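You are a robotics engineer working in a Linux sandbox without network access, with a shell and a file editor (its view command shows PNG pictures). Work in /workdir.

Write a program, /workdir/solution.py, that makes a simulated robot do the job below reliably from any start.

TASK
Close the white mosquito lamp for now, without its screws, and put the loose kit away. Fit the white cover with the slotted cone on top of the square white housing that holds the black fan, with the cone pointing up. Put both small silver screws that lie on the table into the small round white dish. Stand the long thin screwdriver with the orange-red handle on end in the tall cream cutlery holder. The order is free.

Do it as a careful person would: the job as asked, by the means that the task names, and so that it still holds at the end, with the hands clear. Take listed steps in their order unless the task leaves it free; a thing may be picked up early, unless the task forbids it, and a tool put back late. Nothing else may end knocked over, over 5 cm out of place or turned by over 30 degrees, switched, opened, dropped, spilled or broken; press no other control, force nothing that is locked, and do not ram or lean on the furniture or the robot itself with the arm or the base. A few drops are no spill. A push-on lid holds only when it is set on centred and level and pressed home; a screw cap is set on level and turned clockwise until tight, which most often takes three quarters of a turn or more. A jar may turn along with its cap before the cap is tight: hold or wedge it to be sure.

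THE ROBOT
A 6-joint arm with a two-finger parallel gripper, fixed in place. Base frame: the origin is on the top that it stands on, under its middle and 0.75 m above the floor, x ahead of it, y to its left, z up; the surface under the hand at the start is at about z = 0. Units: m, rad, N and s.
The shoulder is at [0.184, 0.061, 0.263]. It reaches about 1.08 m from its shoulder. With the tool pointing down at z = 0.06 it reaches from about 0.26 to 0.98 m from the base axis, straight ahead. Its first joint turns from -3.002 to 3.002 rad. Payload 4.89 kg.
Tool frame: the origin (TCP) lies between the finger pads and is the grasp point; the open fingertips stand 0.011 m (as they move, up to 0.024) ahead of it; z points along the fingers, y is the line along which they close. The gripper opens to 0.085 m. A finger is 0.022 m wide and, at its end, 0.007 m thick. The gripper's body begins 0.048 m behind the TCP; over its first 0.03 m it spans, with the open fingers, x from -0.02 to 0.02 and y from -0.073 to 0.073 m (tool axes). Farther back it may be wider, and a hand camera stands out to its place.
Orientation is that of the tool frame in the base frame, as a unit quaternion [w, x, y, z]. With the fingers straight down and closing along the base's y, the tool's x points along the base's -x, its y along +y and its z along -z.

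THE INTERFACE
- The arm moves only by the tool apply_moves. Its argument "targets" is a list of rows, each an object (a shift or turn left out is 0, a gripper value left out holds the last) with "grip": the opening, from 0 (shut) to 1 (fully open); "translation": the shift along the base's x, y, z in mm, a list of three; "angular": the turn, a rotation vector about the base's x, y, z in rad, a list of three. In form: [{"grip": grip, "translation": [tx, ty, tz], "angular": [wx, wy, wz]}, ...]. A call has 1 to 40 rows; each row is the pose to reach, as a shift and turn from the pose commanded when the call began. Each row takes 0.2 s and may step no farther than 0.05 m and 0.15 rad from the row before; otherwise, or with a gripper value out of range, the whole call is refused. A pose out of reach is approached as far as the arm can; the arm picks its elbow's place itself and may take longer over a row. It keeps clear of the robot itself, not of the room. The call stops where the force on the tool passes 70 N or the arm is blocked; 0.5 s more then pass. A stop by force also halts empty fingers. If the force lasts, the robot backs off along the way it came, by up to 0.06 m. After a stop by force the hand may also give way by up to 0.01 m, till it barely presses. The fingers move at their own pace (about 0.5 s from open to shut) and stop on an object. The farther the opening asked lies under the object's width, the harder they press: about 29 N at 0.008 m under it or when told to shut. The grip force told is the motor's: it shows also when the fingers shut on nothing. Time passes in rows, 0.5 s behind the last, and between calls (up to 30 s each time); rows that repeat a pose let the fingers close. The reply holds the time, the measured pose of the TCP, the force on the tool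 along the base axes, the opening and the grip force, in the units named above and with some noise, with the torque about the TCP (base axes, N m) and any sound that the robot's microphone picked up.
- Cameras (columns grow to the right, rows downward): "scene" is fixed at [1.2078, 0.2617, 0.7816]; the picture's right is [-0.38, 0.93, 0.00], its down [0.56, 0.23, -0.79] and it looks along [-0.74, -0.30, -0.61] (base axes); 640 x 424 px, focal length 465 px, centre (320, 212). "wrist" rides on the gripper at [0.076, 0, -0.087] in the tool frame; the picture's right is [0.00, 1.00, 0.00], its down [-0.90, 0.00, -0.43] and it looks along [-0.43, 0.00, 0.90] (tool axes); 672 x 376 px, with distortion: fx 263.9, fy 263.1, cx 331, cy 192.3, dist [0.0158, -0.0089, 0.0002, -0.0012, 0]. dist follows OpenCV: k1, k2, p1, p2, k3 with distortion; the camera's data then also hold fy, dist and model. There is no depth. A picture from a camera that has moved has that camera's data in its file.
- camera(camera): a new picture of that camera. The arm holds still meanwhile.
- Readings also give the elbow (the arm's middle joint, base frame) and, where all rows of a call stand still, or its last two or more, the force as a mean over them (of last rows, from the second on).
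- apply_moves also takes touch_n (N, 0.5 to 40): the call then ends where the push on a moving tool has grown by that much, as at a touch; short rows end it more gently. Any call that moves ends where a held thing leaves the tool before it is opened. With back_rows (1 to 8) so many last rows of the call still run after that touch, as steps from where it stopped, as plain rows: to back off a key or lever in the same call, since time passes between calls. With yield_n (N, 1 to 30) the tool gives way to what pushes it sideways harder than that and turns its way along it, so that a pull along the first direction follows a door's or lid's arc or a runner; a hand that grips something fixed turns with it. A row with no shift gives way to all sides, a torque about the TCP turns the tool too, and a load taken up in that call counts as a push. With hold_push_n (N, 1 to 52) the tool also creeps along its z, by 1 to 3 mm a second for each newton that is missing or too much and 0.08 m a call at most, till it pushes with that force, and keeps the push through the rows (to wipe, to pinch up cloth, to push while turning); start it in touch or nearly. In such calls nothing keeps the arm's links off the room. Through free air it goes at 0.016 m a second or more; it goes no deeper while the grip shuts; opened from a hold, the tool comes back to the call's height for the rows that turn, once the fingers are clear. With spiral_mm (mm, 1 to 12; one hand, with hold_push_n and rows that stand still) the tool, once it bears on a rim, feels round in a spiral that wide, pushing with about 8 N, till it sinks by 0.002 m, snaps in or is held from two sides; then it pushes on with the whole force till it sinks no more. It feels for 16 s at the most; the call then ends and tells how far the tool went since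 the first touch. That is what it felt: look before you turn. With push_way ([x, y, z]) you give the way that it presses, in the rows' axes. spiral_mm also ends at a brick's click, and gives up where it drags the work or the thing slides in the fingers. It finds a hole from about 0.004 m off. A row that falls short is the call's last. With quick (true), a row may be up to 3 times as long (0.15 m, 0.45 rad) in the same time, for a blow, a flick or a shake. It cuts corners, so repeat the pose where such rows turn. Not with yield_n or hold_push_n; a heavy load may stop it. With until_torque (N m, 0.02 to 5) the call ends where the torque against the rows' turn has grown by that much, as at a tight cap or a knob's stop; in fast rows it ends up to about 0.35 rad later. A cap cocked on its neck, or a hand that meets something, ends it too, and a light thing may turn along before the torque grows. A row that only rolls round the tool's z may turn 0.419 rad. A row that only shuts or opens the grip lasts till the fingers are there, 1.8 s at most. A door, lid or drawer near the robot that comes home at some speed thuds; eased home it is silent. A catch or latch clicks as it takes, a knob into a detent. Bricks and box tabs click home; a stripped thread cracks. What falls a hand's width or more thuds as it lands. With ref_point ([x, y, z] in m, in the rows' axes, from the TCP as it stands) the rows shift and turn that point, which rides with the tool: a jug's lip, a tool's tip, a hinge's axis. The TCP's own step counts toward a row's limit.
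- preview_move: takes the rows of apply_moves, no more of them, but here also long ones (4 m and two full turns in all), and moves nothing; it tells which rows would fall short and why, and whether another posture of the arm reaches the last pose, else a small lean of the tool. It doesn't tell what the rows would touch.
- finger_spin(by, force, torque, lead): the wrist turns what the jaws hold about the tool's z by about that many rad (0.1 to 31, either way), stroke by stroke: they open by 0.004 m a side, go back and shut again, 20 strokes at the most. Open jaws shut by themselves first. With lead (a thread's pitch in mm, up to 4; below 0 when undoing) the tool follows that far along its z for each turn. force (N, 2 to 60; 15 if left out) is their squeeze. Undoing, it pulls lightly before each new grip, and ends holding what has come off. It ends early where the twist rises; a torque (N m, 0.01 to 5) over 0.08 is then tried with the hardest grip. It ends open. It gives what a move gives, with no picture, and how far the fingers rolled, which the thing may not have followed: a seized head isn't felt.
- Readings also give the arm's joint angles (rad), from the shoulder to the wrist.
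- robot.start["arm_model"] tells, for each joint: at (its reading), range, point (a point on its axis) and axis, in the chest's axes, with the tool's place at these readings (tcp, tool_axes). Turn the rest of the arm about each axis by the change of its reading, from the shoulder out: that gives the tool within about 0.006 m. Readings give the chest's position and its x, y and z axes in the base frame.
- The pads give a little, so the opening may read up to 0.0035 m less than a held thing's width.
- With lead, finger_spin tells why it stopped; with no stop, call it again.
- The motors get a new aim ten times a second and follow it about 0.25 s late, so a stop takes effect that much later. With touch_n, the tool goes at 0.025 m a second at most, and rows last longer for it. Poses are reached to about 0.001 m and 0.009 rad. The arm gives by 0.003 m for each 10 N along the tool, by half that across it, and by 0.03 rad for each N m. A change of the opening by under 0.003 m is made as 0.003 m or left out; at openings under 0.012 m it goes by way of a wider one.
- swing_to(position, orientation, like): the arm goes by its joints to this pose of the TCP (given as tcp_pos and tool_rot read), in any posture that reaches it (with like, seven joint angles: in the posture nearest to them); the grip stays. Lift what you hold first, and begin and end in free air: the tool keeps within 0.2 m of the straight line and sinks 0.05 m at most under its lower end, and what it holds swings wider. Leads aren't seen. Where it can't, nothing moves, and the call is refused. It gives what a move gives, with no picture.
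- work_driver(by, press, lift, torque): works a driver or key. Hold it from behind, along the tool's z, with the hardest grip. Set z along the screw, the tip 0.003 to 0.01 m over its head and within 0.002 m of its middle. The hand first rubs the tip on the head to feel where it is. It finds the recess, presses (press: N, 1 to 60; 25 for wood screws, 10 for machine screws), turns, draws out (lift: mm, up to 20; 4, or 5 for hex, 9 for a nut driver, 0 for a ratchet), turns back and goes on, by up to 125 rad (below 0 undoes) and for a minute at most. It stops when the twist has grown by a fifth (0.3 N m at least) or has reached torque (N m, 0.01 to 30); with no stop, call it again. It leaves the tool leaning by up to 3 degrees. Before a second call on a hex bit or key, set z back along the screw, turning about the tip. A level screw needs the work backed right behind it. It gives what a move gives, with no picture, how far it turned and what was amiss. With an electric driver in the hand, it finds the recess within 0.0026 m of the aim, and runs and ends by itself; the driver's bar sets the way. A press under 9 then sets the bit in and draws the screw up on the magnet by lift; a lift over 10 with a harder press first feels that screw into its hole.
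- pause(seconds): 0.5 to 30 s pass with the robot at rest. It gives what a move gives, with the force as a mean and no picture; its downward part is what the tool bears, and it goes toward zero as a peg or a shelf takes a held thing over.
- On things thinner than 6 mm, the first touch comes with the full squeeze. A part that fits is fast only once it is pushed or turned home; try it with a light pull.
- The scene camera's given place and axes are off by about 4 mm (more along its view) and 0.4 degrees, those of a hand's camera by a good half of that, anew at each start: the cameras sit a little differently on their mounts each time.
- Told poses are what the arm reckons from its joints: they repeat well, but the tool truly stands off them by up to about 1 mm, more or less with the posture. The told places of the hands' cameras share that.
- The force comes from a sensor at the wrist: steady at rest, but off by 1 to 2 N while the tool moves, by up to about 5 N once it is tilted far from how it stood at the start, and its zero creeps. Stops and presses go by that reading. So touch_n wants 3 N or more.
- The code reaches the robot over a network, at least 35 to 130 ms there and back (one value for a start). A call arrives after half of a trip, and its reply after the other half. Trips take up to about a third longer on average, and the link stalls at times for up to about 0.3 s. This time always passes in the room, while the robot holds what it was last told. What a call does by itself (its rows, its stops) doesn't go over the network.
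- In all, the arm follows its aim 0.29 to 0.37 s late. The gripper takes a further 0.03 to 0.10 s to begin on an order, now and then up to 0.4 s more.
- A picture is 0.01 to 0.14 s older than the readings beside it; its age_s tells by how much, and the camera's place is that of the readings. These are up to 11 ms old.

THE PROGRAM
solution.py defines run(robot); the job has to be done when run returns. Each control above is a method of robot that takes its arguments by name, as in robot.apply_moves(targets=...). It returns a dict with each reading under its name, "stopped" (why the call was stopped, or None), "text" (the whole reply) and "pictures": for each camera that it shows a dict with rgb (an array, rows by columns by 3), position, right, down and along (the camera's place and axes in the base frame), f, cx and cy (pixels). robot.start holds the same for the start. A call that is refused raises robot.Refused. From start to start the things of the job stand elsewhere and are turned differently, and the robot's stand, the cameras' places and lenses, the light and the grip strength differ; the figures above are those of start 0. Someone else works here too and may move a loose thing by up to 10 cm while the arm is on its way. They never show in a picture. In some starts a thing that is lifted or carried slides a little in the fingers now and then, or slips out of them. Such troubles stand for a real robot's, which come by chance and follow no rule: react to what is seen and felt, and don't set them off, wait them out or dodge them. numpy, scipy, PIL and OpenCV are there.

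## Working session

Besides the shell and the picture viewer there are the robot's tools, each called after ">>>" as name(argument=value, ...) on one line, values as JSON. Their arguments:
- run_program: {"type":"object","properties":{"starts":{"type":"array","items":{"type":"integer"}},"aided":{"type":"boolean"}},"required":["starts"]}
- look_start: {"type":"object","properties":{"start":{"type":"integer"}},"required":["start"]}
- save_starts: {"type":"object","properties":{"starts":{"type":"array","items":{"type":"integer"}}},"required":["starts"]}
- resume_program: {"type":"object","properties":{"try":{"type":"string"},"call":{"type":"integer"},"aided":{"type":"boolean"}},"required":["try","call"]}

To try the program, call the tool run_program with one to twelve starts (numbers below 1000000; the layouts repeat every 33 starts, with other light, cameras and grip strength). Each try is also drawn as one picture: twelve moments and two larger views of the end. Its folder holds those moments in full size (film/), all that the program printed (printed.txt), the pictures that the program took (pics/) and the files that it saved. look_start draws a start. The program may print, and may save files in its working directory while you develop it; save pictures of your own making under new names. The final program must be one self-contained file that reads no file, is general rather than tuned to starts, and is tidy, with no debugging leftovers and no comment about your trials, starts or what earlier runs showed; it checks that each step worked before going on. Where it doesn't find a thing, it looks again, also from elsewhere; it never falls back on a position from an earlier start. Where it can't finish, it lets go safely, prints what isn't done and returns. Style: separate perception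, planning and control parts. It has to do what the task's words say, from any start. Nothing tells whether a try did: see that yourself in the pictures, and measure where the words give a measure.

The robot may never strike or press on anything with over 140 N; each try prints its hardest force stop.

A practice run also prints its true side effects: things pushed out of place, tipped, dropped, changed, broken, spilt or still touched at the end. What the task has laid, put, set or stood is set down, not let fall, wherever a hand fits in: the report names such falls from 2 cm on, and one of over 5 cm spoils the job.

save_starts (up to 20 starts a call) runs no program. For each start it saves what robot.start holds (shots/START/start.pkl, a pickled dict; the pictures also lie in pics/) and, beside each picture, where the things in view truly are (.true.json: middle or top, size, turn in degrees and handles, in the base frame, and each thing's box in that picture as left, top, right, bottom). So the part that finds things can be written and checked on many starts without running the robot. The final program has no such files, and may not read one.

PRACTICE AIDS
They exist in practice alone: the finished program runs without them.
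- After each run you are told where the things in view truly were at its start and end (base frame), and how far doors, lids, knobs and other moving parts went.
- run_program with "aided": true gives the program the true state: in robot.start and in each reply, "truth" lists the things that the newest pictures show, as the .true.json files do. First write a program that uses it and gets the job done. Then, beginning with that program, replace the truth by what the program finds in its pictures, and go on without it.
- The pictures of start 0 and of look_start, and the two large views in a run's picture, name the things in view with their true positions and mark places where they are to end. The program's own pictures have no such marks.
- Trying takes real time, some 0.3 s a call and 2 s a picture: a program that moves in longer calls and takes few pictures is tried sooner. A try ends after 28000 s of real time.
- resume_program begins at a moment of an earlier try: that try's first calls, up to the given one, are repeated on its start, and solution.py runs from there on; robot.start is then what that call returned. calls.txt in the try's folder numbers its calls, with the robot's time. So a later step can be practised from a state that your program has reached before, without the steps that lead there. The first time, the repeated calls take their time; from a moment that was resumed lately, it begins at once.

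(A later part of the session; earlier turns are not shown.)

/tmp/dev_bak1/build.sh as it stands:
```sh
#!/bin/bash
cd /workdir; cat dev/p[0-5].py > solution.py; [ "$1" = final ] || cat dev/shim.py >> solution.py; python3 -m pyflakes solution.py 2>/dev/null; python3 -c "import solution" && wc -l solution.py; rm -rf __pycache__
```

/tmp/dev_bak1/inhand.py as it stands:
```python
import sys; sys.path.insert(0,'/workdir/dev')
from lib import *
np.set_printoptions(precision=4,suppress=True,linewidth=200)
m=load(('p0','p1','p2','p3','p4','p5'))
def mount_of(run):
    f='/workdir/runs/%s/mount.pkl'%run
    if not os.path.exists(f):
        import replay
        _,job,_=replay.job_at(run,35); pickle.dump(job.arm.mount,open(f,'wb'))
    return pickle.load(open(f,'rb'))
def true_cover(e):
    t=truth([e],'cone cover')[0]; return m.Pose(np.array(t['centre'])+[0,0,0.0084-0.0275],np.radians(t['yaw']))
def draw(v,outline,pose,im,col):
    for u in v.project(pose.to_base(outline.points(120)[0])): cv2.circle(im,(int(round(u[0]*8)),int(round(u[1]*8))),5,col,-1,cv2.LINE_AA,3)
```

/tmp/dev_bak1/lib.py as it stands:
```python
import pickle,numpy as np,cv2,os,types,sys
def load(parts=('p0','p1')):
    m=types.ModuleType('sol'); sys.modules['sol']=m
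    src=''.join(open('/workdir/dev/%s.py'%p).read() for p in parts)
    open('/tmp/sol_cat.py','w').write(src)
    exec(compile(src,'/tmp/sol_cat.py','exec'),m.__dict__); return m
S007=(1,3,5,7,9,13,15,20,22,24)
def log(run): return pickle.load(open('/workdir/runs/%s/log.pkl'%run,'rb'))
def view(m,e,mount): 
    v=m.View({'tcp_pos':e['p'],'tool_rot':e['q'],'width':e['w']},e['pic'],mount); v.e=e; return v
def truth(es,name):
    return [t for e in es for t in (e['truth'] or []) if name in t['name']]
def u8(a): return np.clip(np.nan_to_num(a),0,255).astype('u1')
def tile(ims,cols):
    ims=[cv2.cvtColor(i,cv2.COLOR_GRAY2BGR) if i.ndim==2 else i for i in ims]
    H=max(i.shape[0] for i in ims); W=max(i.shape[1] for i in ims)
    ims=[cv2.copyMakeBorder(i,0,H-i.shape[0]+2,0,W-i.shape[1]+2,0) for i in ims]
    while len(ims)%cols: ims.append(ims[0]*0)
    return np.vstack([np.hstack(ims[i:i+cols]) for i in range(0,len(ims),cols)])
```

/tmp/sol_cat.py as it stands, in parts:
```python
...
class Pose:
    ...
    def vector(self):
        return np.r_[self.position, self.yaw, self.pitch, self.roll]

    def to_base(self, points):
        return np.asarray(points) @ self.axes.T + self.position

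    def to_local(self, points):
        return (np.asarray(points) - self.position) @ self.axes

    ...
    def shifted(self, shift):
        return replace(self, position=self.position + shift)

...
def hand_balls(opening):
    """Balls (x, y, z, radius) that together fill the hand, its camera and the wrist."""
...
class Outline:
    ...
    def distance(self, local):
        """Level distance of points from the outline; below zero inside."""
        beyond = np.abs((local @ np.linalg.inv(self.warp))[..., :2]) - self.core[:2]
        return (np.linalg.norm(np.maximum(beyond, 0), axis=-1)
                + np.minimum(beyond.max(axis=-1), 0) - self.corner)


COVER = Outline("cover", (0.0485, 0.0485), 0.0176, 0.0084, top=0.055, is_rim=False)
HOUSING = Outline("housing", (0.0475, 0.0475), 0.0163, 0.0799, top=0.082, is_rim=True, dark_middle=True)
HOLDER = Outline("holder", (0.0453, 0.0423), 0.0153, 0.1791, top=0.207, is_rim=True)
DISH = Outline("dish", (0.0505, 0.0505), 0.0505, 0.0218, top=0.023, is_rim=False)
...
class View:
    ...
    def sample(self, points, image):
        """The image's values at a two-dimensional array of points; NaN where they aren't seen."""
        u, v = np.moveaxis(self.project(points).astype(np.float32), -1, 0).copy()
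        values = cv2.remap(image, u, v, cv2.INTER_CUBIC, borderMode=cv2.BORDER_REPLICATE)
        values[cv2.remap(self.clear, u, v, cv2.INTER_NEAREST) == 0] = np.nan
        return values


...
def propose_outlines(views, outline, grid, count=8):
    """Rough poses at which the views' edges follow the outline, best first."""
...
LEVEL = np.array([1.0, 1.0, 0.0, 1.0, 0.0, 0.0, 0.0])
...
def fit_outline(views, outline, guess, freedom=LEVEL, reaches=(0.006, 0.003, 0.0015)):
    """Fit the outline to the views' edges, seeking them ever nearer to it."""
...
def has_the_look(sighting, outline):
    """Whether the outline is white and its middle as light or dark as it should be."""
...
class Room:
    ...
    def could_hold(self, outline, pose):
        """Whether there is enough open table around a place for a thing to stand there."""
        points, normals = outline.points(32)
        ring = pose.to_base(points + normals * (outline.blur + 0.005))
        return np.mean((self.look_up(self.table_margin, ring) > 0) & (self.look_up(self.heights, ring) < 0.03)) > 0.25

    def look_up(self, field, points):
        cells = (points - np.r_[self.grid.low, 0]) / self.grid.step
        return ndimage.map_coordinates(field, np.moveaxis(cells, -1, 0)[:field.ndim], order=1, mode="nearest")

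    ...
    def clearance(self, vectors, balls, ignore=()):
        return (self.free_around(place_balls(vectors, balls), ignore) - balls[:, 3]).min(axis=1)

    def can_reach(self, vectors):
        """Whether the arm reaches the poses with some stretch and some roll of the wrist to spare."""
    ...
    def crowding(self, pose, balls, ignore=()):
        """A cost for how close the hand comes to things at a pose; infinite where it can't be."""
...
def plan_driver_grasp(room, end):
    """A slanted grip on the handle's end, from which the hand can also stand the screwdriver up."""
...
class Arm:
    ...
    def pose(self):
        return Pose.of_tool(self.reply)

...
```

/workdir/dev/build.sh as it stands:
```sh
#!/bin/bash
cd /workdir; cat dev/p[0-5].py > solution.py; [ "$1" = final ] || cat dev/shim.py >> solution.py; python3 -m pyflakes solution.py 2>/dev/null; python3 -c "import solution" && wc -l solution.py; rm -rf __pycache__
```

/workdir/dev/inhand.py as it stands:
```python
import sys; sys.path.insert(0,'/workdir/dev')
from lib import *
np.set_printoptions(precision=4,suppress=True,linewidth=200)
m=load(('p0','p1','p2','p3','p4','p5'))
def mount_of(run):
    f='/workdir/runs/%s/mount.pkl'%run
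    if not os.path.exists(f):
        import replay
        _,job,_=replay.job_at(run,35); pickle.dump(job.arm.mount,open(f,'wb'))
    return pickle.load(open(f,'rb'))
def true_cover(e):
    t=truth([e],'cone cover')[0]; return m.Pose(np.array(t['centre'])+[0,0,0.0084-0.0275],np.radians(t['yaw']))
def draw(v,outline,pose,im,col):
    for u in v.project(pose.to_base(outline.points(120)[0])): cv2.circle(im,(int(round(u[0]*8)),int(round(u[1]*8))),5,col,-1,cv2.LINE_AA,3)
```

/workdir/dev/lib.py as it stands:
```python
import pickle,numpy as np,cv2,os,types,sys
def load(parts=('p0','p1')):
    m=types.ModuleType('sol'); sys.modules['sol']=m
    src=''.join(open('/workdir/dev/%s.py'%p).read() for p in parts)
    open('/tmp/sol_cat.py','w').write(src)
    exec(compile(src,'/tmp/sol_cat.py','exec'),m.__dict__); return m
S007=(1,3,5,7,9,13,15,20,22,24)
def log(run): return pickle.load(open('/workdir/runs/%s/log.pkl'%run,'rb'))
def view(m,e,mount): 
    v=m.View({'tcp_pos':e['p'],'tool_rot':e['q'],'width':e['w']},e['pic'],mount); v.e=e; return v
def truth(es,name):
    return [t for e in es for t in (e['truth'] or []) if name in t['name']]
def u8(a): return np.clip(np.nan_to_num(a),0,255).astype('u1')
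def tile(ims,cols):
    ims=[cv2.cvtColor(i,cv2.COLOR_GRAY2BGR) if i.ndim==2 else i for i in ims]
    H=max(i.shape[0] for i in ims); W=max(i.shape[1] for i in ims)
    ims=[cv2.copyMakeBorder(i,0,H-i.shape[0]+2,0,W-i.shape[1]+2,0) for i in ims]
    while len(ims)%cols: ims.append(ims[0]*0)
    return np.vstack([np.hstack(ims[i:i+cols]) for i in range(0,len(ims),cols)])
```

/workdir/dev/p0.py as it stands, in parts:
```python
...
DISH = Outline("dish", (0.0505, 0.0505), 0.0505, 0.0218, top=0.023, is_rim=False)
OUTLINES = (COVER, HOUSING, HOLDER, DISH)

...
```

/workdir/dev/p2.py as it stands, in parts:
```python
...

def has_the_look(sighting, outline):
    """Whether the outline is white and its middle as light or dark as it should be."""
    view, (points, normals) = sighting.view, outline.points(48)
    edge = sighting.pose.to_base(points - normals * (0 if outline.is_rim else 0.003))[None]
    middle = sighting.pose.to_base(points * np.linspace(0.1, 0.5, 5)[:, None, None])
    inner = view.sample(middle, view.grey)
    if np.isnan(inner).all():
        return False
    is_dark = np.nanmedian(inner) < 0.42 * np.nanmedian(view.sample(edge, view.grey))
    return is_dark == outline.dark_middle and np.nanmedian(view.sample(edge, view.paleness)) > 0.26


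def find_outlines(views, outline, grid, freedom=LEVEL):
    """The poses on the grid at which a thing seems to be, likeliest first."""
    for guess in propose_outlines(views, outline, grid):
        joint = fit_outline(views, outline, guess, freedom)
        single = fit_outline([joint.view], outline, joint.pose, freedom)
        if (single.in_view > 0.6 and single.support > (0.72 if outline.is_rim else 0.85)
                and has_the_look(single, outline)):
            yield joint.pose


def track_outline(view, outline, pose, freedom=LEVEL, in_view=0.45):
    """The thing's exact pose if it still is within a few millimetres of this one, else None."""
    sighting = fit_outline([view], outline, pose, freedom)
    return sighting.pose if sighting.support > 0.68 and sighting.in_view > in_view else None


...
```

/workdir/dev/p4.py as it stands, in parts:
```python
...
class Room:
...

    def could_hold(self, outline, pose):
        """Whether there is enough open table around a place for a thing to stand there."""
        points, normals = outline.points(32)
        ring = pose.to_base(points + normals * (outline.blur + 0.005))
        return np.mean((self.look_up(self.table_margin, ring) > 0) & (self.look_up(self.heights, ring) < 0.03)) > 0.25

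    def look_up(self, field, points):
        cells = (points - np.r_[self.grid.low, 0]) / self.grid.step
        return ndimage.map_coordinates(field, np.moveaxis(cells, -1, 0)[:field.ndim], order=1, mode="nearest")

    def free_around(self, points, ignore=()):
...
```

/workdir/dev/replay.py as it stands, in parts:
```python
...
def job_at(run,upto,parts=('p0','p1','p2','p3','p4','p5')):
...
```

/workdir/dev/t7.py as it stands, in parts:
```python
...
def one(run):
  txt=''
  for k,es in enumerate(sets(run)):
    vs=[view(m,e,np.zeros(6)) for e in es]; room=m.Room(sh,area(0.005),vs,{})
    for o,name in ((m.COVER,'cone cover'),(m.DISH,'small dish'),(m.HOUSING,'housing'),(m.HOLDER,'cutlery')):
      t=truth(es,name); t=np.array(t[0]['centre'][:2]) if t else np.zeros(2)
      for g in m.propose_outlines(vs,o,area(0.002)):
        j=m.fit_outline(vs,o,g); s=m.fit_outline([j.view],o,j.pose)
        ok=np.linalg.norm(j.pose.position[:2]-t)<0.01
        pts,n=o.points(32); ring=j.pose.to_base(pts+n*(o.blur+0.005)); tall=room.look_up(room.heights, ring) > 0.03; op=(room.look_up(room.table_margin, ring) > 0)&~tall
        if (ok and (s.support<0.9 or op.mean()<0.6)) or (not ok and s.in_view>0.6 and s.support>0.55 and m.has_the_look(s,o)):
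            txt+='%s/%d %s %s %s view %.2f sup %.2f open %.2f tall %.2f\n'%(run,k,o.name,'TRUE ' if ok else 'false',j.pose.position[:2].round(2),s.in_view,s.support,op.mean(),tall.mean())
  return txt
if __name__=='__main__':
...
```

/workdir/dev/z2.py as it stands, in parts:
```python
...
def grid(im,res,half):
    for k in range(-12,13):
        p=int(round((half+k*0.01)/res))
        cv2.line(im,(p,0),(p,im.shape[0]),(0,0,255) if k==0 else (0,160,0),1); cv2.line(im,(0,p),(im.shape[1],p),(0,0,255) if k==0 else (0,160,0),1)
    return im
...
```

```bash
cd /workdir && python3 - <<'E'
def sub(f,a,b,n=1):
    s=open(f).read(); assert s.count(a)==n,(f,a,s.count(a)); open(f,'w').write(s.replace(a,b))
p0,p2,p3,p4,p5=['dev/p%d.py'%i for i in (0,2,3,4,5)]
sub(p0,"OUTLINES = (COVER, HOUSING, HOLDER, DISH)","OUTLINES = (HOUSING, HOLDER, DISH, COVER)")
s=open(p2).read(); a=s.index('def has_the_look'); b=s.index('def track_outline')
s=s[:a]+'''def has_the_look(sighting, outline):
    """Whether the outline is white, has wood beside it, and a middle as light or dark as it should be."""
    view, (points, normals) = sighting.view, outline.points(48)
    edge, outside = (sighting.pose.to_base(points + normals * out)[None]
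                     for out in (0 if outline.is_rim else -0.003, 0.006))
    inner = view.sample(sighting.pose.to_base(points * np.linspace(0.1, 0.5, 5)[:, None, None]), view.grey)
    if np.isnan(inner).all():
        return False
    is_dark = np.nanmedian(inner) < 0.42 * np.nanmedian(view.sample(edge, view.grey))
    return (is_dark == outline.dark_middle and np.nanmedian(view.sample(edge, view.paleness)) > 0.26
            and np.mean(view.sample(outside, view.paleness) < 0.24) > 0.12)


def find_outlines(views, outline, grid, freedom=LEVEL):
    """The poses on the grid at which a thing seems to be, likeliest first."""
    for guess in propose_outlines(views, outline, grid):
        joint = fit_outline(views, outline, guess, freedom)
        single = fit_outline([joint.view], outline, joint.pose, freedom)
        if single.in_view > 0.55 and single.support > 0.74 and has_the_look(single, outline):
            yield joint.pose


'''+s[b:]
open(p2,'w').write(s)
s=open(p4).read(); a=s.index('    def could_hold'); b=s.index('    def look_up')
s=s[:a]+'''    def could_hold(self, outline, pose):
        """Whether a thing could stand here: on the table, not amid clutter and not inside another thing."""
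        points, normals = outline.points(32)
        ring = pose.to_base(points + normals * (outline.blur + 0.005))
        is_taken = any(other is not outline and other.distance(place.to_local(pose.position)) < 0.02
                       for other, place in self.things.items())
        return (self.look_up(self.table_margin, ring).any() and np.mean(self.look_up(self.heights, ring) > 0.03) < 0.48
                and not (is_taken and pose.position[2] < outline.height + 0.01))

'''+s[b:]
open(p4,'w').write(s)
s=open('dev/t7.py').read()
s=s.replace("(ok and (s.support<0.9 or op.mean()<0.6)) or (not ok and s.in_view>0.6 and s.support>0.55 and m.has_the_look(s,o))","(ok and (s.support<0.85 or op.mean()<0.5 or wood<0.4)) or (not ok and s.in_view>0.55 and s.support>0.66 and m.has_the_look(s,o))")
s=s.replace("        if (ok and","        wood=np.mean(s.view.sample(s.pose.to_base(pts+n*0.006)[None],s.view.paleness)<0.24)\n        if (ok and").replace("tall %.2f\\n'%(","tall %.2f wood %.2f\\n'%(").replace("op.mean(),tall.mean())","op.mean(),tall.mean(),wood)")
open('dev/t7.py','w').write(s)
E
OMP_NUM_THREADS=1 python3 dev/t7.py 019_start16 019_start14 019_start12 017_start10 017_start8 017_start6 017_start4 019_start2 019_start11 010_start0
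```

```text
019_start16/0 cover TRUE  [ 0.69 -0.43] view 1.00 sup 0.84 open 0.16 tall 0.31 wood 0.38
019_start16/0 cover false [ 0.61 -0.17] view 1.00 sup 0.67 open 1.00 tall 0.00 wood 0.53
019_start16/0 dish false [0.56 0.71] view 0.59 sup 0.73 open 0.06 tall 0.56 wood 0.25
019_start16/1 cover TRUE  [ 0.69 -0.43] view 1.00 sup 0.90 open 0.28 tall 0.19 wood 0.62
019_start16/1 cover false [ 0.61 -0.17] view 1.00 sup 0.74 open 1.00 tall 0.00 wood 0.56
019_start16/1 cover false [0.54 0.09] view 0.90 sup 0.84 open 0.97 tall 0.03 wood 0.69
019_start16/1 cover false [0.33 0.73] view 0.57 sup 0.84 open 0.06 tall 0.59 wood 0.25
019_start14/0 cover false [0.57 0.69] view 1.00 sup 0.78 open 0.06 tall 0.56 wood 0.41
019_start14/0 cover false [0.5  0.69] view 0.66 sup 0.82 open 0.03 tall 0.66 wood 0.25
019_start14/0 cover false [0.41 0.69] view 0.76 sup 0.71 open 0.00 tall 0.72 wood 0.25
019_start14/0 dish false [0.49 0.67] view 0.63 sup 0.71 open 0.06 tall 0.66 wood 0.12
019_start12/0 cover false [0.56 0.69] view 1.00 sup 0.81 open 0.06 tall 0.59 wood 0.41
019_start12/0 cover false [0.49 0.69] view 0.66 sup 0.84 open 0.06 tall 0.62 wood 0.25
019_start12/0 dish false [0.49 0.67] view 0.64 sup 0.70 open 0.06 tall 0.66 wood 0.12
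017_start10/0 cover false [0.57 0.69] view 1.00 sup 0.82 open 0.06 tall 0.56 wood 0.38
017_start10/0 cover false [0.49 0.69] view 0.72 sup 0.80 open 0.03 tall 0.62 wood 0.25
017_start10/1 cover false [0.34 0.69] view 0.86 sup 0.84 open 0.09 tall 0.62 wood 0.38
017_start10/1 cover false [0.4  0.69] view 1.00 sup 0.78 open 0.06 tall 0.62 wood 0.25
017_start10/1 dish false [0.33 0.67] view 0.82 sup 0.68 open 0.25 tall 0.56 wood 0.31
017_start8/0 holder TRUE  [0.54 0.1 ] view 1.00 sup 0.89 open 1.00 tall 0.00 wood 0.38
017_start6/0 cover false [0.57 0.68] view 1.00 sup 0.80 open 0.06 tall 0.59 wood 0.41
017_start6/0 cover false [0.49 0.68] view 0.67 sup 0.79 open 0.03 tall 0.66 wood 0.25
017_start6/1 cover false [0.33 0.69] view 0.78 sup 0.85 open 0.06 tall 0.66 wood 0.38
017_start6/1 cover TRUE  [ 0.54 -0.47] view 0.70 sup 0.71 open 0.78 tall 0.12 wood 0.53
017_start6/1 cover false [0.54 0.05] view 1.00 sup 0.71 open 0.97 tall 0.03 wood 0.72
017_start6/1 cover false [0.4  0.68] view 1.00 sup 0.79 open 0.03 tall 0.69 wood 0.25
017_start4/0 cover false [0.57 0.68] view 1.00 sup 0.82 open 0.06 tall 0.56 wood 0.41
017_start4/0 cover false [0.49 0.68] view 0.70 sup 0.81 open 0.03 tall 0.62 wood 0.25
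017_start4/0 cover false [ 0.61 -0.22] view 1.00 sup 0.69 open 1.00 tall 0.00 wood 0.50
017_start4/0 dish false [0.49 0.67] view 0.67 sup 0.70 open 0.03 tall 0.66 wood 0.12
017_start4/1 cover false [ 0.62 -0.22] view 1.00 sup 0.75 open 1.00 tall 0.00 wood 0.59
017_start4/1 cover false [0.33 0.69] view 0.78 sup 0.86 open 0.09 tall 0.62 wood 0.38
017_start4/1 cover false [0.4  0.69] view 1.00 sup 0.82 open 0.03 tall 0.66 wood 0.25
017_start4/1 cover false [0.54 0.05] view 1.00 sup 0.73 open 0.94 tall 0.06 wood 0.72
017_start4/1 dish false [0.33 0.67] view 0.72 sup 0.69 open 0.25 tall 0.56 wood 0.22
019_start2/0 cover false [0.57 0.68] view 1.00 sup 0.78 open 0.06 tall 0.56 wood 0.41
019_start2/0 cover false [0.49 0.68] view 0.71 sup 0.74 open 0.06 tall 0.66 wood 0.25
019_start2/0 holder TRUE  [0.54 0.05] view 1.00 sup 0.91 open 0.94 tall 0.06 wood 0.38
019_start11/0 cover false [0.56 0.68] view 1.00 sup 0.73 open 0.06 tall 0.59 wood 0.41
019_start11/0 cover false [0.49 0.68] view 0.65 sup 0.78 open 0.06 tall 0.66 wood 0.25
019_start11/0 dish false [0.49 0.67] view 0.63 sup 0.72 open 0.03 tall 0.69 wood 0.12
010_start0/0 cover false [0.56 0.69] view 1.00 sup 0.82 open 0.06 tall 0.56 wood 0.41
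010_start0/0 cover false [0.49 0.69] view 0.68 sup 0.85 open 0.09 tall 0.59 wood 0.25
010_start0/0 dish false [0.49 0.67] view 0.65 sup 0.69 open 0.06 tall 0.66 wood 0.12
010_start0/0 housing TRUE  [ 0.61 -0.22] view 1.00 sup 0.86 open 1.00 tall 0.00 wood 0.28
010_start0/1 cover false [ 0.61 -0.22] view 1.00 sup 0.82 open 1.00 tall 0.00 wood 0.59
010_start0/1 cover false [0.33 0.69] view 0.82 sup 0.80 open 0.12 tall 0.59 wood 0.38
010_start0/1 cover false [0.39 0.69] view 1.00 sup 0.80 open 0.06 tall 0.62 wood 0.25
010_start0/1 cover false [0.59 0.69] view 0.78 sup 0.67 open 0.06 tall 0.41 wood 0.34
010_start0/1 cover false [0.5  0.69] view 1.00 sup 0.77 open 0.06 tall 0.53 wood 0.25
010_start0/1 dish false [0.33 0.68] view 0.77 sup 0.67 open 0.22 tall 0.59 wood 0.25
```

```bash
cd /workdir && python3 - <<'E'
p2='dev/p2.py'
s=open(p2).read(); a=s.index('def has_the_look'); b=s.index('def find_outlines')
s=s[:a]+'''def has_the_look(sighting, outline):
    """Whether the outline is white and its middle as light or dark as it should be."""
    view, (points, normals) = sighting.view, outline.points(48)
    edge = sighting.pose.to_base(points - normals * (0 if outline.is_rim else 0.003))[None]
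    middle = sighting.pose.to_base(points * np.linspace(0.1, 0.5, 5)[:, None, None])
    inner = view.sample(middle, view.grey)
    if np.isnan(inner).all():
        return False
    is_dark = np.nanmedian(inner) < 0.42 * np.nanmedian(view.sample(edge, view.grey))
    return is_dark == outline.dark_middle and np.nanmedian(view.sample(edge, view.paleness)) > 0.26


'''+s[b:]
s=s.replace("single.in_view > 0.55 and","single.in_view > 0.6 and")
open(p2,'w').write(s)
s=open('dev/p4.py').read().replace("> 0.03) < 0.48","> 0.03) < 0.45"); open('dev/p4.py','w').write(s)
E
dev/build.sh; cat > dev/seatsum.py <<'E'
import sys; sys.path.insert(0,'/workdir/dev')
from lib import *
for run in sys.argv[1:]:
    L=log(run); s=run+' t%.0f'%L[-1]['t']
    for i,e in enumerate(L):
        t=e['tag']
        if 'tuck_lead/feel' in t: s+=' tuck'+('!' if e['stopped'] else '')
        if 'pick_cover/take/grasp' in t: s+=' grip %.1f %.0fN'%(e['w']*1e3,float(e['text'].split('grasp_force: ')[1].split()[0]))
        if 'press_home/feel/' in t and e['kw']['touch_n']>10: s+=' press z%.1f'%(e['p'][2]*1e3)
        if 'feel_for_fit' in t: s+=' SPIRAL'
        if 'weight' in t: s+=' %.1f'%e['mean'][2]
        if e['heard']: s+=' <%s>'%e['heard']
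        if e['stopped'] and 'feel' not in t: s+=' STOP(%s)'%t[-30:]
    print(s)
E
python3 dev/seatsum.py 019_start2 019_start4 019_start11 019_start12 019_start14
```

```text
1471 solution.py
019_start2 t298 tuck grip 32.4 22N -0.4 press z146.4 <snap> -3.0
019_start4 t300 tuck grip 31.2 22N 0.2 press z147.0 <snap> -2.5
019_start11 t270 tuck grip 30.4 21N 0.2 press z146.8 <snap> -1.8
019_start12 t264 tuck grip 31.9 28N -0.4 press z146.5 <snap> -2.2
019_start14 t292 tuck grip 32.4 23N 0.5 press z146.7 <snap> -1.6
```

>>> run_program(starts=[16,7,22,25,15,19], aided=true)

```text
start 16: the program ran to its end; ended at 302 s after 158 calls; force stops 0; side effects: none; picture: runs/020_start16/film.png
truly, at the start (base frame, m): slotted cone cover middle [0.699, -0.432, 0.027], turned -20.0 degrees; mosquito lamp housing middle [0.612, -0.168, 0.04], turned 87.0 degrees; small dish middle [0.69, 0.33, 0.011], turned 8.0 degrees; red screwdriver middle [0.641, 0.196, 0.006], turned 94.0 degrees; cutlery holder middle [0.543, 0.1, 0.11], turned 81.0 degrees; cook button middle [0.402, -0.314, 0.186], slid to -0.0 (shut 0.0, open 0.002); rice cooker lid middle [0.3, -0.229, 0.173], turned to 0.1 degrees (shut 0.0, open 88.0); warm button middle [0.382, -0.336, 0.186], slid to -0.0 (shut 0.0, open 0.002); rice cooker handle middle [0.284, -0.105, 0.13], turned to -0.0 degrees (shut 0.0, open 98.0); stop button middle [0.242, -0.348, 0.186], slid to -0.0 (shut 0.0, open 0.002); rice cooker middle [0.3, -0.225, 0.079], turned 97.0 degrees; fan lead middle [0.573, -0.14, 0.078]; fan rotor middle [0.611, -0.168, 0.066], turned to 5.0 degrees (shut 0.0, open 360.0); lamp fan middle [0.611, -0.168, 0.065], turned 84.0 degrees
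truly, at the end (base frame, m): slotted cone cover middle [0.612, -0.168, 0.101], turned -93.0 degrees; mosquito lamp housing middle [0.612, -0.168, 0.04], turned 87.0 degrees; long screw middle [0.696, 0.339, 0.006], turned 57.0 degrees; small dish middle [0.69, 0.33, 0.011], turned 8.0 degrees; long screw middle [0.689, 0.32, 0.006], turned 59.0 degrees; red screwdriver middle [0.565, 0.096, 0.113], turned 81.0 degrees; cutlery holder middle [0.543, 0.1, 0.11], turned 81.0 degrees; fan rotor middle [0.611, -0.168, 0.066], turned to 5.5 degrees (shut 0.0, open 360.0); lamp fan middle [0.611, -0.168, 0.065], turned 84.0 degrees; cook button middle [0.402, -0.314, 0.186], slid to -0.0 (shut 0.0, open 0.002); black screwdriver middle [0.625, 0.004, 0.011], turned -64.0 degrees; warm button middle [0.382, -0.336, 0.186], slid to -0.0 (shut 0.0, open 0.002); rice cooker lid middle [0.3, -0.229, 0.173], turned to 0.1 degrees (shut 0.0, open 88.0); rice cooker handle middle [0.284, -0.105, 0.13], turned to -0.0 degrees (shut 0.0, open 98.0); clear drip tray middle [0.543, 0.099, 0.013], turned 81.0 degrees; rice cooker middle [0.3, -0.225, 0.079], turned 97.0 degrees
truly, parts that move: cook button slides from 0 (shut) to 2 (open) mm: -0 at the start, -0 to -0 on the way, -0 at the end; rice cooker lid turns from 0 (shut) to 88 (open) degrees: 0.1 at the start, 0.1 to 0.1 on the way, 0.1 at the end; warm button slides from 0 (shut) to 2 (open) mm: -0 at the start, -0 to -0 on the way, -0 at the end; rice cooker handle turns from 0 (shut) to 98 (open) degrees: -0 at the start, -0 to -0 on the way, -0 at the end; stop button slides from 0 (shut) to 2 (open) mm: -0 at the start, -0 to -0 on the way, -0 at the end; fan rotor turns from 0 (shut) to 360 (open) degrees: 5 at the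 start, 5 to 5.5 on the way, 5.5 at the end; hot air brush switch slides from 0 (shut) to 14 (open) mm: -0 at the start, -0 to -0 on the way, -0 at the end; power strip switch turns from -12 (shut) to 12 (open) degrees: 12 at the start, 12 to 12 on the way, 12 at the end
Done: stand the screwdriver in the cutlery holder
Done: put both screws into the dish
Done: fit the cover on the housing

start 7: the program ran to its end; ended at 285 s after 155 calls; force stops 0; side effects: none; picture: runs/020_start7/film.png
truly, at the start (base frame, m): slotted cone cover middle [0.673, -0.494, 0.027], turned 88.0 degrees; mosquito lamp housing middle [0.612, -0.218, 0.04], turned 87.0 degrees; small dish middle [0.64, 0.3, 0.011], turned 90.0 degrees; red screwdriver middle [0.641, 0.146, 0.006], turned 94.0 degrees; cutlery holder middle [0.543, 0.05, 0.11], turned 81.0 degrees; hot air brush switch middle [0.45, 0.133, 0.048], slid to -0.0 (shut 0.0, open 0.014)
truly, at the end (base frame, m): slotted cone cover middle [0.612, -0.218, 0.101], turned 87.0 degrees; mosquito lamp housing middle [0.612, -0.218, 0.04], turned 87.0 degrees; small dish middle [0.64, 0.3, 0.011], turned 90.0 degrees; red screwdriver middle [0.566, 0.045, 0.113], turned 81.0 degrees; cutlery holder middle [0.543, 0.05, 0.11], turned 81.0 degrees; fan rotor middle [0.611, -0.218, 0.066], turned to 5.6 degrees (shut 0.0, open 360.0); lamp fan middle [0.611, -0.218, 0.065], turned 84.0 degrees; cook button middle [0.402, -0.364, 0.186], slid to -0.0 (shut 0.0, open 0.002); warm button middle [0.382, -0.386, 0.186], slid to -0.0 (shut 0.0, open 0.002); rice cooker lid middle [0.3, -0.279, 0.173], turned to 0.1 degrees (shut 0.0, open 88.0); black screwdriver middle [0.625, -0.046, 0.011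], turned -64.0 degrees; rice cooker handle middle [0.284, -0.155, 0.13], turned to -0.0 degrees (shut 0.0, open 98.0); rice cooker middle [0.3, -0.275, 0.079], turned 97.0 degrees; clear drip tray middle [0.543, 0.049, 0.013], turned 81.0 degrees; green marker middle [0.433, 0.04, 0.008], turned -39.0 degrees; marker cap middle [0.463, 0.076, 0.008], turned -39.0 degrees
truly, parts that move: hot air brush switch slides from 0 (shut) to 14 (open) mm: -0 at the start, -0 to -0 on the way, -0 at the end; cook button slides from 0 (shut) to 2 (open) mm: -0 at the start, -0 to -0 on the way, -0 at the end; rice cooker lid turns from 0 (shut) to 88 (open) degrees: 0.1 at the start, 0.1 to 0.1 on the way, 0.1 at the end; rice cooker handle turns from 0 (shut) to 98 (open) degrees: -0 at the start, -0 to -0 on the way, -0 at the end; fan rotor turns from 0 (shut) to 360 (open) degrees: 5 at the start, 5 to 5.6 on the way, 5.6 at the end; warm button slides from 0 (shut) to 2 (open) mm: -0 at the start, -0 to -0 on the way, -0 at the end; stop button slides from 0 (shut) to 2 (open) mm: -0 at the start, -0 to -0 on the way, -0 at the end; power strip switch turns from -12 (shut) to 12 (open) degrees: 12 at the start, 12 to 12 on the way, 12 at the end
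Done: stand the screwdriver in the cutlery holder
Done: put both screws into the dish
Done: fit the cover on the housing

start 22: the program ran to its end; ended at 403 s after 239 calls; force stops 0; side effects: cone cover was dropped, not set down; picture: runs/020_start22/film.png
truly, at the start (base frame, m): slotted cone cover middle [0.509, -0.505, 0.027], turned -4.0 degrees; mosquito lamp housing middle [0.612, -0.219, 0.04], turned 87.0 degrees; small dish middle [0.64, 0.3, 0.011], turned 90.0 degrees; red screwdriver middle [0.641, 0.146, 0.006], turned 94.0 degrees; cutlery holder middle [0.543, 0.05, 0.11], turned 81.0 degrees; vented catch box middle [0.35, 0.27, 0.031], turned 98.0 degrees; insulating tape middle [0.515, 0.385, 0.01], turned 90.0 degrees; hot air brush switch middle [0.45, 0.133, 0.048], slid to -0.0 (shut 0.0, open 0.014); pliers middle [0.581, 0.44, 0.008], turned 127.0 degrees; top third parts cabinet drawer middle [0.489, 0.711, 0.171], slid to 0.0 (shut 0.0, open 0.109); top second parts cabinet drawer middle [0.412, 0.711, 0.171], slid to 0.0 (shut 0.0, open 0.109); wooden box middle [0.288, 0.485, 0.03], turned 76.0 degrees; aa battery middle [0.478, 0.713, 0.16], turned 93.0 degrees; aa battery middle [0.422, 0.713, 0.16], turned 87.0 degrees; nut middle [0.572, 0.692, 0.157], turned 73.0 degrees
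truly, at the end (base frame, m): slotted cone cover middle [0.566, -0.318, 0.027], turned 5.0 degrees; mosquito lamp housing middle [0.612, -0.219, 0.04], turned 87.0 degrees; small dish middle [0.64, 0.3, 0.011], turned 90.0 degrees; red screwdriver middle [0.565, 0.045, 0.113], turned 81.0 degrees; cutlery holder middle [0.543, 0.05, 0.11], turned 81.0 degrees; cook button middle [0.402, -0.364, 0.186], slid to -0.0 (shut 0.0, open 0.002); warm button middle [0.382, -0.386, 0.186], slid to -0.0 (shut 0.0, open 0.002); fan lead middle [0.581, -0.195, 0.08]; fan rotor middle [0.611, -0.218, 0.066], turned to 5.7 degrees (shut 0.0, open 360.0); lamp fan middle [0.611, -0.218, 0.065], turned 84.0 degrees; rice cooker lid middle [0.3, -0.279, 0.173], turned to 0.1 degrees (shut 0.0, open 88.0); rice cooker middle [0.299, -0.276, 0.079], turned 97.0 degrees; stop button middle [0.242, -0.398, 0.186], slid to -0.0 (shut 0.0, open 0.002); rice cooker handle middle [0.284, -0.155, 0.13], turned to -0.0 degrees (shut 0.0, open 98.0); black screwdriver middle [0.625, -0.047, 0.011], turned -64.0 degrees; silica gel sachet middle [0.341, -0.474, 0.004]
truly, parts that move: hot air brush switch slides from 0 (shut) to 14 (open) mm: -0 at the start, -0 to -0 on the way, -0 at the end; top third parts cabinet drawer slides from 0 (shut) to 109 (open) mm: 0 at the start, 0 to 0 on the way, 0 at the end; top second parts cabinet drawer slides from 0 (shut) to 109 (open) mm: 0 at the start, 0 to 0 on the way, 0 at the end; cook button slides from 0 (shut) to 2 (open) mm: -0 at the start, -0 to -0 on the way, -0 at the end; warm button slides from 0 (shut) to 2 (open) mm: -0 at the start, -0 to -0 on the way, -0 at the end; rice cooker lid turns from 0 (shut) to 88 (open) degrees: 0.1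 at the start, 0.1 to 0.1 on the way, 0.1 at the end; stop button slides from 0 (shut) to 2 (open) mm: -0 at the start, -0 to -0 on the way, -0 at the end; rice cooker handle turns from 0 (shut) to 98 (open) degrees: -0 at the start, -0 to -0 on the way, -0 at the end
Done: stand the screwdriver in the cutlery holder
Done: put both screws into the dish
  the cover has moved
  it slipped out of the fingers
  the cover has moved
  the cover has moved
  the cover has moved
  the cover has moved
  the cover has moved
NOT done: fit the cover on the housing (the cover has moved)

start 25: the program ran to its end; ended at 403 s after 208 calls; force stops 0; side effects: none; picture: runs/020_start25/film.png
truly, at the start (base frame, m): slotted cone cover middle [0.571, -0.491, 0.027], turned -89.0 degrees; mosquito lamp housing middle [0.612, -0.218, 0.04], turned 87.0 degrees; small dish middle [0.692, 0.279, 0.011], turned -106.0 degrees; red screwdriver middle [0.641, 0.146, 0.006], turned 94.0 degrees; cutlery holder middle [0.543, 0.05, 0.11], turned 81.0 degrees; hot air brush switch middle [0.45, 0.133, 0.048], slid to -0.0 (shut 0.0, open 0.014)
truly, at the end (base frame, m): slotted cone cover middle [0.612, -0.218, 0.101], turned -93.0 degrees; mosquito lamp housing middle [0.612, -0.218, 0.04], turned 87.0 degrees; long screw middle [0.702, 0.273, 0.006], turned 124.0 degrees; small dish middle [0.692, 0.279, 0.011], turned -106.0 degrees; red screwdriver middle [0.565, 0.045, 0.113], turned 81.0 degrees; cutlery holder middle [0.543, 0.05, 0.11], turned 81.0 degrees; fan rotor middle [0.611, -0.217, 0.066], turned to 6.2 degrees (shut 0.0, open 360.0); lamp fan middle [0.611, -0.217, 0.065], turned 84.0 degrees; black screwdriver middle [0.625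, -0.046, 0.011], turned -64.0 degrees; rice cooker lid middle [0.3, -0.279, 0.173], turned to 0.1 degrees (shut 0.0, open 88.0); rice cooker handle middle [0.284, -0.155, 0.13], turned to -0.0 degrees (shut 0.0, open 98.0); clear drip tray middle [0.543, 0.049, 0.013], turned 81.0 degrees; rice cooker middle [0.3, -0.275, 0.079], turned 97.0 degrees
truly, parts that move: hot air brush switch slides from 0 (shut) to 14 (open) mm: -0 at the start, -0 to -0 on the way, -0 at the end; cook button slides from 0 (shut) to 2 (open) mm: -0 at the start, -0 to -0 on the way, -0 at the end; rice cooker lid turns from 0 (shut) to 88 (open) degrees: 0.1 at the start, 0.1 to 0.1 on the way, 0.1 at the end; stop button slides from 0 (shut) to 2 (open) mm: -0 at the start, -0 to -0 on the way, -0 at the end; rice cooker handle turns from 0 (shut) to 98 (open) degrees: -0 at the start, -0 to -0 on the way, -0 at the end; fan rotor turns from 0 (shut) to 360 (open) degrees: 5 at the start, 5 to 6.2 on the way, 6.2 at the end; warm button slides from 0 (shut) to 2 (open) mm: -0 at the start, -0 to -0 on the way, -0 at the end; power strip switch turns from -12 (shut) to 12 (open) degrees: 12 at the start, 12 to 12 on the way, 12 at the end
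Done: stand the screwdriver in the cutlery holder
  there is no room to move there
Done: put both screws into the dish
Done: fit the cover on the housing

start 15: the program ran to its end; ended at 277 s after 147 calls; force stops 0; side effects: none; picture: runs/020_start15/film.png
truly, at the start (base frame, m): slotted cone cover middle [0.684, -0.446, 0.027], turned -101.0 degrees; mosquito lamp housing middle [0.612, -0.168, 0.04], turned 87.0 degrees; small dish middle [0.69, 0.335, 0.011], turned 1.0 degrees; red screwdriver middle [0.641, 0.196, 0.006], turned 94.0 degrees; cutlery holder middle [0.543, 0.1, 0.11], turned 81.0 degrees; fan lead middle [0.573, -0.14, 0.078]; rice cooker handle middle [0.284, -0.105, 0.13], turned to -0.0 degrees (shut 0.0, open 98.0)
truly, at the end (base frame, m): slotted cone cover middle [0.612, -0.167, 0.101], turned -93.0 degrees; mosquito lamp housing middle [0.612, -0.167, 0.04], turned 87.0 degrees; long screw middle [0.696, 0.327, 0.006], turned 104.0 degrees; small dish middle [0.69, 0.335, 0.011], turned 1.0 degrees; long screw middle [0.685, 0.345, 0.006], turned 119.0 degrees; red screwdriver middle [0.565, 0.095, 0.113], turned 81.0 degrees; cutlery holder middle [0.543, 0.1, 0.11], turned 81.0 degrees; fan rotor middle [0.611, -0.168, 0.066], turned to 5.5 degrees (shut 0.0, open 360.0); lamp fan middle [0.611, -0.168, 0.065], turned 84.0 degrees; cook button middle [0.402, -0.314, 0.186], slid to -0.0 (shut 0.0, open 0.002); warm button middle [0.382, -0.336, 0.186], slid to -0.0 (shut 0.0, open 0.002); black screwdriver middle [0.625, 0.004, 0.011], turned -64.0 degrees; rice cooker lid middle [0.3, -0.229, 0.173], turned to 0.1 degrees (shut 0.0, open 88.0); rice cooker handle middle [0.284, -0.105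, 0.13], turned to -0.0 degrees (shut 0.0, open 98.0); clear drip tray middle [0.543, 0.099, 0.013], turned 81.0 degrees; rice cooker middle [0.3, -0.225, 0.079], turned 97.0 degrees
truly, parts that move: rice cooker handle turns from 0 (shut) to 98 (open) degrees: -0 at the start, -0 to -0 on the way, -0 at the end; cook button slides from 0 (shut) to 2 (open) mm: -0 at the start, -0 to -0 on the way, -0 at the end; warm button slides from 0 (shut) to 2 (open) mm: -0 at the start, -0 to -0 on the way, -0 at the end; rice cooker lid turns from 0 (shut) to 88 (open) degrees: 0.1 at the start, 0.1 to 0.1 on the way, 0.1 at the end; stop button slides from 0 (shut) to 2 (open) mm: -0 at the start, -0 to -0 on the way, -0 at the end; fan rotor turns from 0 (shut) to 360 (open) degrees: 5 at the start, 5 to 5.5 on the way, 5.5 at the end; hot air brush switch slides from 0 (shut) to 14 (open) mm: -0 at the start, -0 to -0 on the way, -0 at the end; power strip switch turns from -12 (shut) to 12 (open) degrees: 12 at the start, 12 to 12 on the way, 12 at the end
Done: stand the screwdriver in the cutlery holder
Done: put both screws into the dish
Done: fit the cover on the housing

start 19: the program ran to its end; ended at 554 s after 334 calls; force stops 0; side effects: none; picture: runs/020_start19/film.png
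truly, at the start (base frame, m): slotted cone cover middle [0.647, -0.423, 0.027], turned 170.0 degrees; mosquito lamp housing middle [0.612, -0.218, 0.04], turned 87.0 degrees; small dish middle [0.697, 0.272, 0.011], turned 41.0 degrees; red screwdriver middle [0.641, 0.146, 0.006], turned 94.0 degrees; cutlery holder middle [0.543, 0.05, 0.11], turned 81.0 degrees; cook button middle [0.402, -0.364, 0.186], slid to -0.0 (shut 0.0, open 0.002); fan lead middle [0.573, -0.19, 0.078]; rice cooker lid middle [0.3, -0.279, 0.173], turned to 0.1 degrees (shut 0.0, open 88.0); fan rotor middle [0.611, -0.218, 0.066], turned to 5.0 degrees (shut 0.0, open 360.0); lamp fan middle [0.611, -0.218, 0.065], turned 84.0 degrees; rice cooker handle middle [0.284, -0.155, 0.13], turned to -0.0 degrees (shut 0.0, open 98.0)
truly, at the end (base frame, m): slotted cone cover middle [0.611, -0.219, 0.101], turned 87.0 degrees; mosquito lamp housing middle [0.611, -0.219, 0.04], turned 87.0 degrees; small dish middle [0.697, 0.272, 0.011], turned 41.0 degrees; red screwdriver middle [0.641, 0.146, 0.006], turned 94.0 degrees; cutlery holder middle [0.543, 0.05, 0.11], turned 81.0 degrees; fan rotor middle [0.61, -0.219, 0.066], turned to 6.3 degrees (shut 0.0, open 360.0); lamp fan middle [0.61, -0.219, 0.065], turned 84.0 degrees; cook button middle [0.402, -0.364, 0.186], slid to -0.0 (shut 0.0, open 0.002); warm button middle [0.382, -0.386, 0.186], slid to -0.0 (shut 0.0, open 0.002); rice cooker lid middle [0.3, -0.279, 0.173], turned to 0.1 degrees (shut 0.0, open 88.0); black screwdriver middle [0.625, -0.046, 0.011], turned -64.0 degrees; rice cooker handle middle [0.284, -0.155, 0.13], turned to -0.0 degrees (shut 0.0, open 98.0); rice cooker middle [0.3, -0.275, 0.079],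 turned 97.0 degrees; clear drip tray middle [0.543, 0.049, 0.013], turned 81.0 degrees; green marker middle [0.433, 0.04, 0.008], turned -39.0 degrees; marker cap middle [0.463, 0.076, 0.008], turned -39.0 degrees
truly, parts that move: cook button slides from 0 (shut) to 2 (open) mm: -0 at the start, -0 to -0 on the way, -0 at the end; rice cooker lid turns from 0 (shut) to 88 (open) degrees: 0.1 at the start, 0.1 to 0.1 on the way, 0.1 at the end; fan rotor turns from 0 (shut) to 360 (open) degrees: 5 at the start, 5 to 6.3 on the way, 6.3 at the end; rice cooker handle turns from 0 (shut) to 98 (open) degrees: -0 at the start, -0 to -0 on the way, -0 at the end; stop button slides from 0 (shut) to 2 (open) mm: -0 at the start, -0 to -0 on the way, -0 at the end; warm button slides from 0 (shut) to 2 (open) mm: -0 at the start, -0 to -0 on the way, -0 at the end; hot air brush switch slides from 0 (shut) to 14 (open) mm: -0 at the start, -0 to -0 on the way, -0 at the end; power strip switch turns from -12 (shut) to 12 (open) degrees: 12 at the start, 12 to 12 on the way, 12 at the end
  there is no room to move there
  there is no room to move there
  there is no room to move there
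  there is no room to move there
  there is no room to move there
  there is no room to move there
  there is no room to move there
NOT done: stand the screwdriver in the cutlery holder (there is no room to move there)
Done: put both screws into the dish
Done: fit the cover on the housing
```

```bash
cd /workdir
python3 dev/show.py 020_start22 pick_cover 80 +cover | cut -c1-150 | head -50; python3 dev/show.py 020_start19 stand_driver 12 +red | cut -c1-150
```

```text
122 pick_co/go  508.5 -505.3 102.2 69 0 w54 F0.4   |571 -436 27 y-4 t0
124 pick_co/check_p/look cam 508.5 -505.3 102.2 69 0 w54 F0.4   |571 -436 27 y-4 t0
125 tuck_le/go  649.7 -218.6 162.8 0 0 w54 F0.0   |571 -436 27 y-4 t0
127 tuck_le/look cam 649.6 -218.9 162.9 0 0 w54 F-0.1   |571 -436 27 y-4 t0
128 locate/go  540.4 -505.4 120.9 -0 -0 w54 F-0.2   |571 -436 27 y-4 t0
130 locate/look cam 540.5 -505.2 121.0 -0 -0 w54 F-0.1   |571 -436 27 y-4 t0
131 pick_co/go  571.7 -436.9 102.5 69 0 w54 F0.2   |571 -436 27 y-4 t0
133 pick_co/check_p/look cam 571.5 -437.1 102.6 69 0 w54 F-0.1   |571 -436 27 y-4 t0
134 pick_co/touch_d/feel  571.2 -437.1 72.4 69 0 w54 F0.1   |571 -436 27 y-4 t0
136 pick_co/check_p/look cam 571.2 -437.1 72.5 69 0 w54 F0.3   |571 -436 27 y-4 t0
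137 pick_co/take/grasp  570.3 -436.9 72.2 69 0 w32 F0.6   |570 -436 27 y-4 t0
138 pick_co/take  571.0 -436.5 101.7 69 0 w32 F-1.0   |571 -436 57 y-4 t0
139 seat_co/go  567.9 -388.2 177.1 22 0 w26 F-0.8  the held thing left t thud |569 -323 32 y13 t4
140 survey/go  376.2 -382.5 343.4 -50 -0 w26 F-0.1   |566 -318 27 y5 t0
171 survey/look cam 450.4 -472.6 315.8 -51 34 w85 F0.8   |566 -318 27 y5 t0
172 tuck_le/go  450.4 -472.6 315.7 -51 34 w54 F0.7   |566 -318 27 y5 t0
173 tuck_le/go  649.7 -218.5 163.4 -0 0 w54 F-0.4   |566 -318 27 y5 t0
175 tuck_le/look cam 649.7 -218.8 163.5 -0 0 w54 F-0.3   |566 -318 27 y5 t0
176 locate/go  598.0 -318.8 121.1 -0 -0 w54 F0.2   |566 -318 27 y5 t0
178 locate/look cam 598.0 -318.6 121.2 -0 -0 w54 F0.1   |566 -318 27 y5 t0
179 pick_co/go  565.3 -318.4 102.3 -103 0 w54 F0.4   |566 -318 27 y5 t0
181 pick_co/check_p/look cam 565.3 -318.3 102.4 -103 0 w54 F0.4   |566 -318 27 y5 t0
182 pick_co/touch_d/feel  565.3 -318.6 72.3 -103 0 w54 F0.0   |566 -318 27 y5 t0
184 pick_co/check_p/look cam 565.4 -318.6 72.4 -103 0 w54 F0.1   |566 -318 27 y5 t0
185 recover  566.2 -318.3 101.4 -103 -0 w54 F-0.4   |566 -318 27 y5 t0
186 tuck_le/go  649.5 -218.8 163.1 -0 0 w54 F-0.2   |566 -318 27 y5 t0
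188 tuck_le/look cam 649.4 -218.9 163.2 -0 0 w54 F-0.2   |566 -318 27 y5 t0
189 locate/go  597.5 -318.1 121.5 0 -0 w54 F0.2   |566 -318 27 y5 t0
191 locate/look cam 597.6 -318.1 121.5 0 -0 w54 F0.0   |566 -318 27 y5 t0
192 pick_co/go  566.4 -318.5 101.8 -103 -0 w54 F0.0   |566 -318 27 y5 t0
194 pick_co/check_p/look cam 566.4 -318.5 101.9 -103 -0 w54 F0.1   |566 -318 27 y5 t0
195 pick_co/touch_d/feel  566.0 -318.6 72.5 -103 -0 w54 F0.0   |566 -318 27 y5 t0
197 pick_co/check_p/look cam 566.0 -318.7 72.6 -103 -0 w54 F-0.1   |566 -318 27 y5 t0
198 recover  566.1 -318.7 102.4 -103 0 w54 F-0.8   |566 -318 27 y5 t0
199 tuck_le/go  650.2 -218.7 162.8 0 -0 w54 F-0.2   |566 -318 27 y5 t0
201 tuck_le/look cam 650.1 -218.8 162.8 -0 -0 w54 F-0.2   |566 -318 27 y5 t0
34 lying_d/go  662.8 146.3 152.6 0 -0 w54 F0.2   |641 146 6 y94 t92
35 lying_d/go  662.8 145.8 153.8 0 -0 w54 F0.3   |641 146 6 y94 t92
37 lying_d/look cam 662.8 145.8 153.8 0 -0 w54 F0.2   |641 146 6 y94 t92
38 pick_dr/go  662.8 145.8 153.8 0 -0 w30 F0.2   |641 146 6 y94 t92
39 survey/go  376.2 -382.0 343.0 -51 0 w30 F0.6   |641 146 6 y94 t92
```

```bash
cd /workdir && python3 - <<'E'
import sys; sys.path.insert(0,'/workdir/dev')
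from inhand import *
run='020_start22'; L=log(run); mo=mount_of(run)
c=m.fit_outline([view(m,L[178],mo)],m.COVER,true_cover(L[178])); print(c.pose.vector,c.in_view,c.support)
for i in (133,136,181,184,197):
    s=m.fit_outline([view(m,L[i],mo)],m.COVER,c.pose if i>170 else true_cover(L[i])); print(i,s.pose.vector,s.in_view,s.support)
cv2.imwrite('dev/m1.png',tile([L[i]['pic']['rgb'][...,::-1] for i in (178,184)],2))
print(L[139]['text']); print(L[137]['text'].split('grasp_force')[1][:8])
import replay
m,job,L=replay.job_at('020_start19',39)
room=job.room
g=m.plan_driver_grasp(room,job.driver); print(g.vector, job.driver.vector)
b=m.hand_balls(0.03)
for p in (g,g.shifted(0.03*m.UP),job.arm.pose): print(room.clearance(p.vector[None],b),room.can_reach(p.vector[None]),room.crowding(p,b))
im=cv2.applyColorMap(u8((room.distances<0).sum(axis=2)*5),cv2.COLORMAP_TURBO); im[room.table_margin<=0]//=3
im=cv2.resize(im,None,fx=4,fy=4,interpolation=0)
for o,p in job.things.items():
    for q in p.to_base(o.points(40)[0]): 
        c=(q[:2]-room.grid.low)/0.005*4+2; cv2.circle(im,(int(c[1]),int(c[0])),1,(255,255,255),-1)
for q,r in zip(g.shifted(0.03*m.UP).to_base(b[:,:3]),b[:,3]):
    c=(q[:2]-room.grid.low)/0.005*4+2; cv2.circle(im,(int(c[1]),int(c[0])),int(r*800),(0,255,0),1)
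cv2.imwrite('dev/m2.png',im)
E
```

```text
[ 0.5658 -0.3183  0.0079  0.0838  0.      0.    ] 1.0 1.0
133 [ 0.5712 -0.4362  0.0079 -0.0742  0.      0.    ] 0.9666666666666667 1.0
136 [ 0.5709 -0.4366  0.0079 -0.0731  0.      0.    ] 0.8083333333333333 0.7835051546391752
181 [ 0.5655 -0.3187  0.0079  0.0843  0.      0.    ] 0.975 0.8376068376068376
184 [ 0.5657 -0.3187  0.0079  0.0863  0.      0.    ] 0.8083333333333333 0.5876288659793814
197 [ 0.5658 -0.3185  0.0079  0.0872  0.      0.    ] 0.8166666666666667 0.5714285714285714
time: 252.5
tcp_pos: [0.5679, -0.3882, 0.1771]
tool_rot: [-0.001, -0.187, 0.982, -0.001]
force: [-0.4, -0.7, -0.8]
ft_torque: [0.07, -0.03, -0.02]
width: 0.026
grasp_force: 0.0
joint angles: [-0.864, 0.489, 0.0, 1.674, 2.164, 1.573, -1.241]
elbow: [0.1951, -0.147, 0.638]
joints allow a turn about the tool's z of: [4.189, -1.745]
chest position: [0.0, 0.0, 0.2631]
chest axes: [[1.0, -0.0001, 0.0], [0.0001, 1.0, 0.0], [0.0, 0.0, 1.0]]
heard: thud
stopped in row 12: the held thing left the tool; the commanded pose is now the measured one
: 18.2
j
  there is no room to move there
[0.723  0.1514 0.0251 0.0681 0.6981 0.    ] [0.7343 0.1521 0.     0.0681 0.     0.    ]
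[-0.0003] [ True] 2.04373746113156
[-0.0003] [ True] 2.04373746113156
[0.0182] [ True] 0.3110784484473335
```

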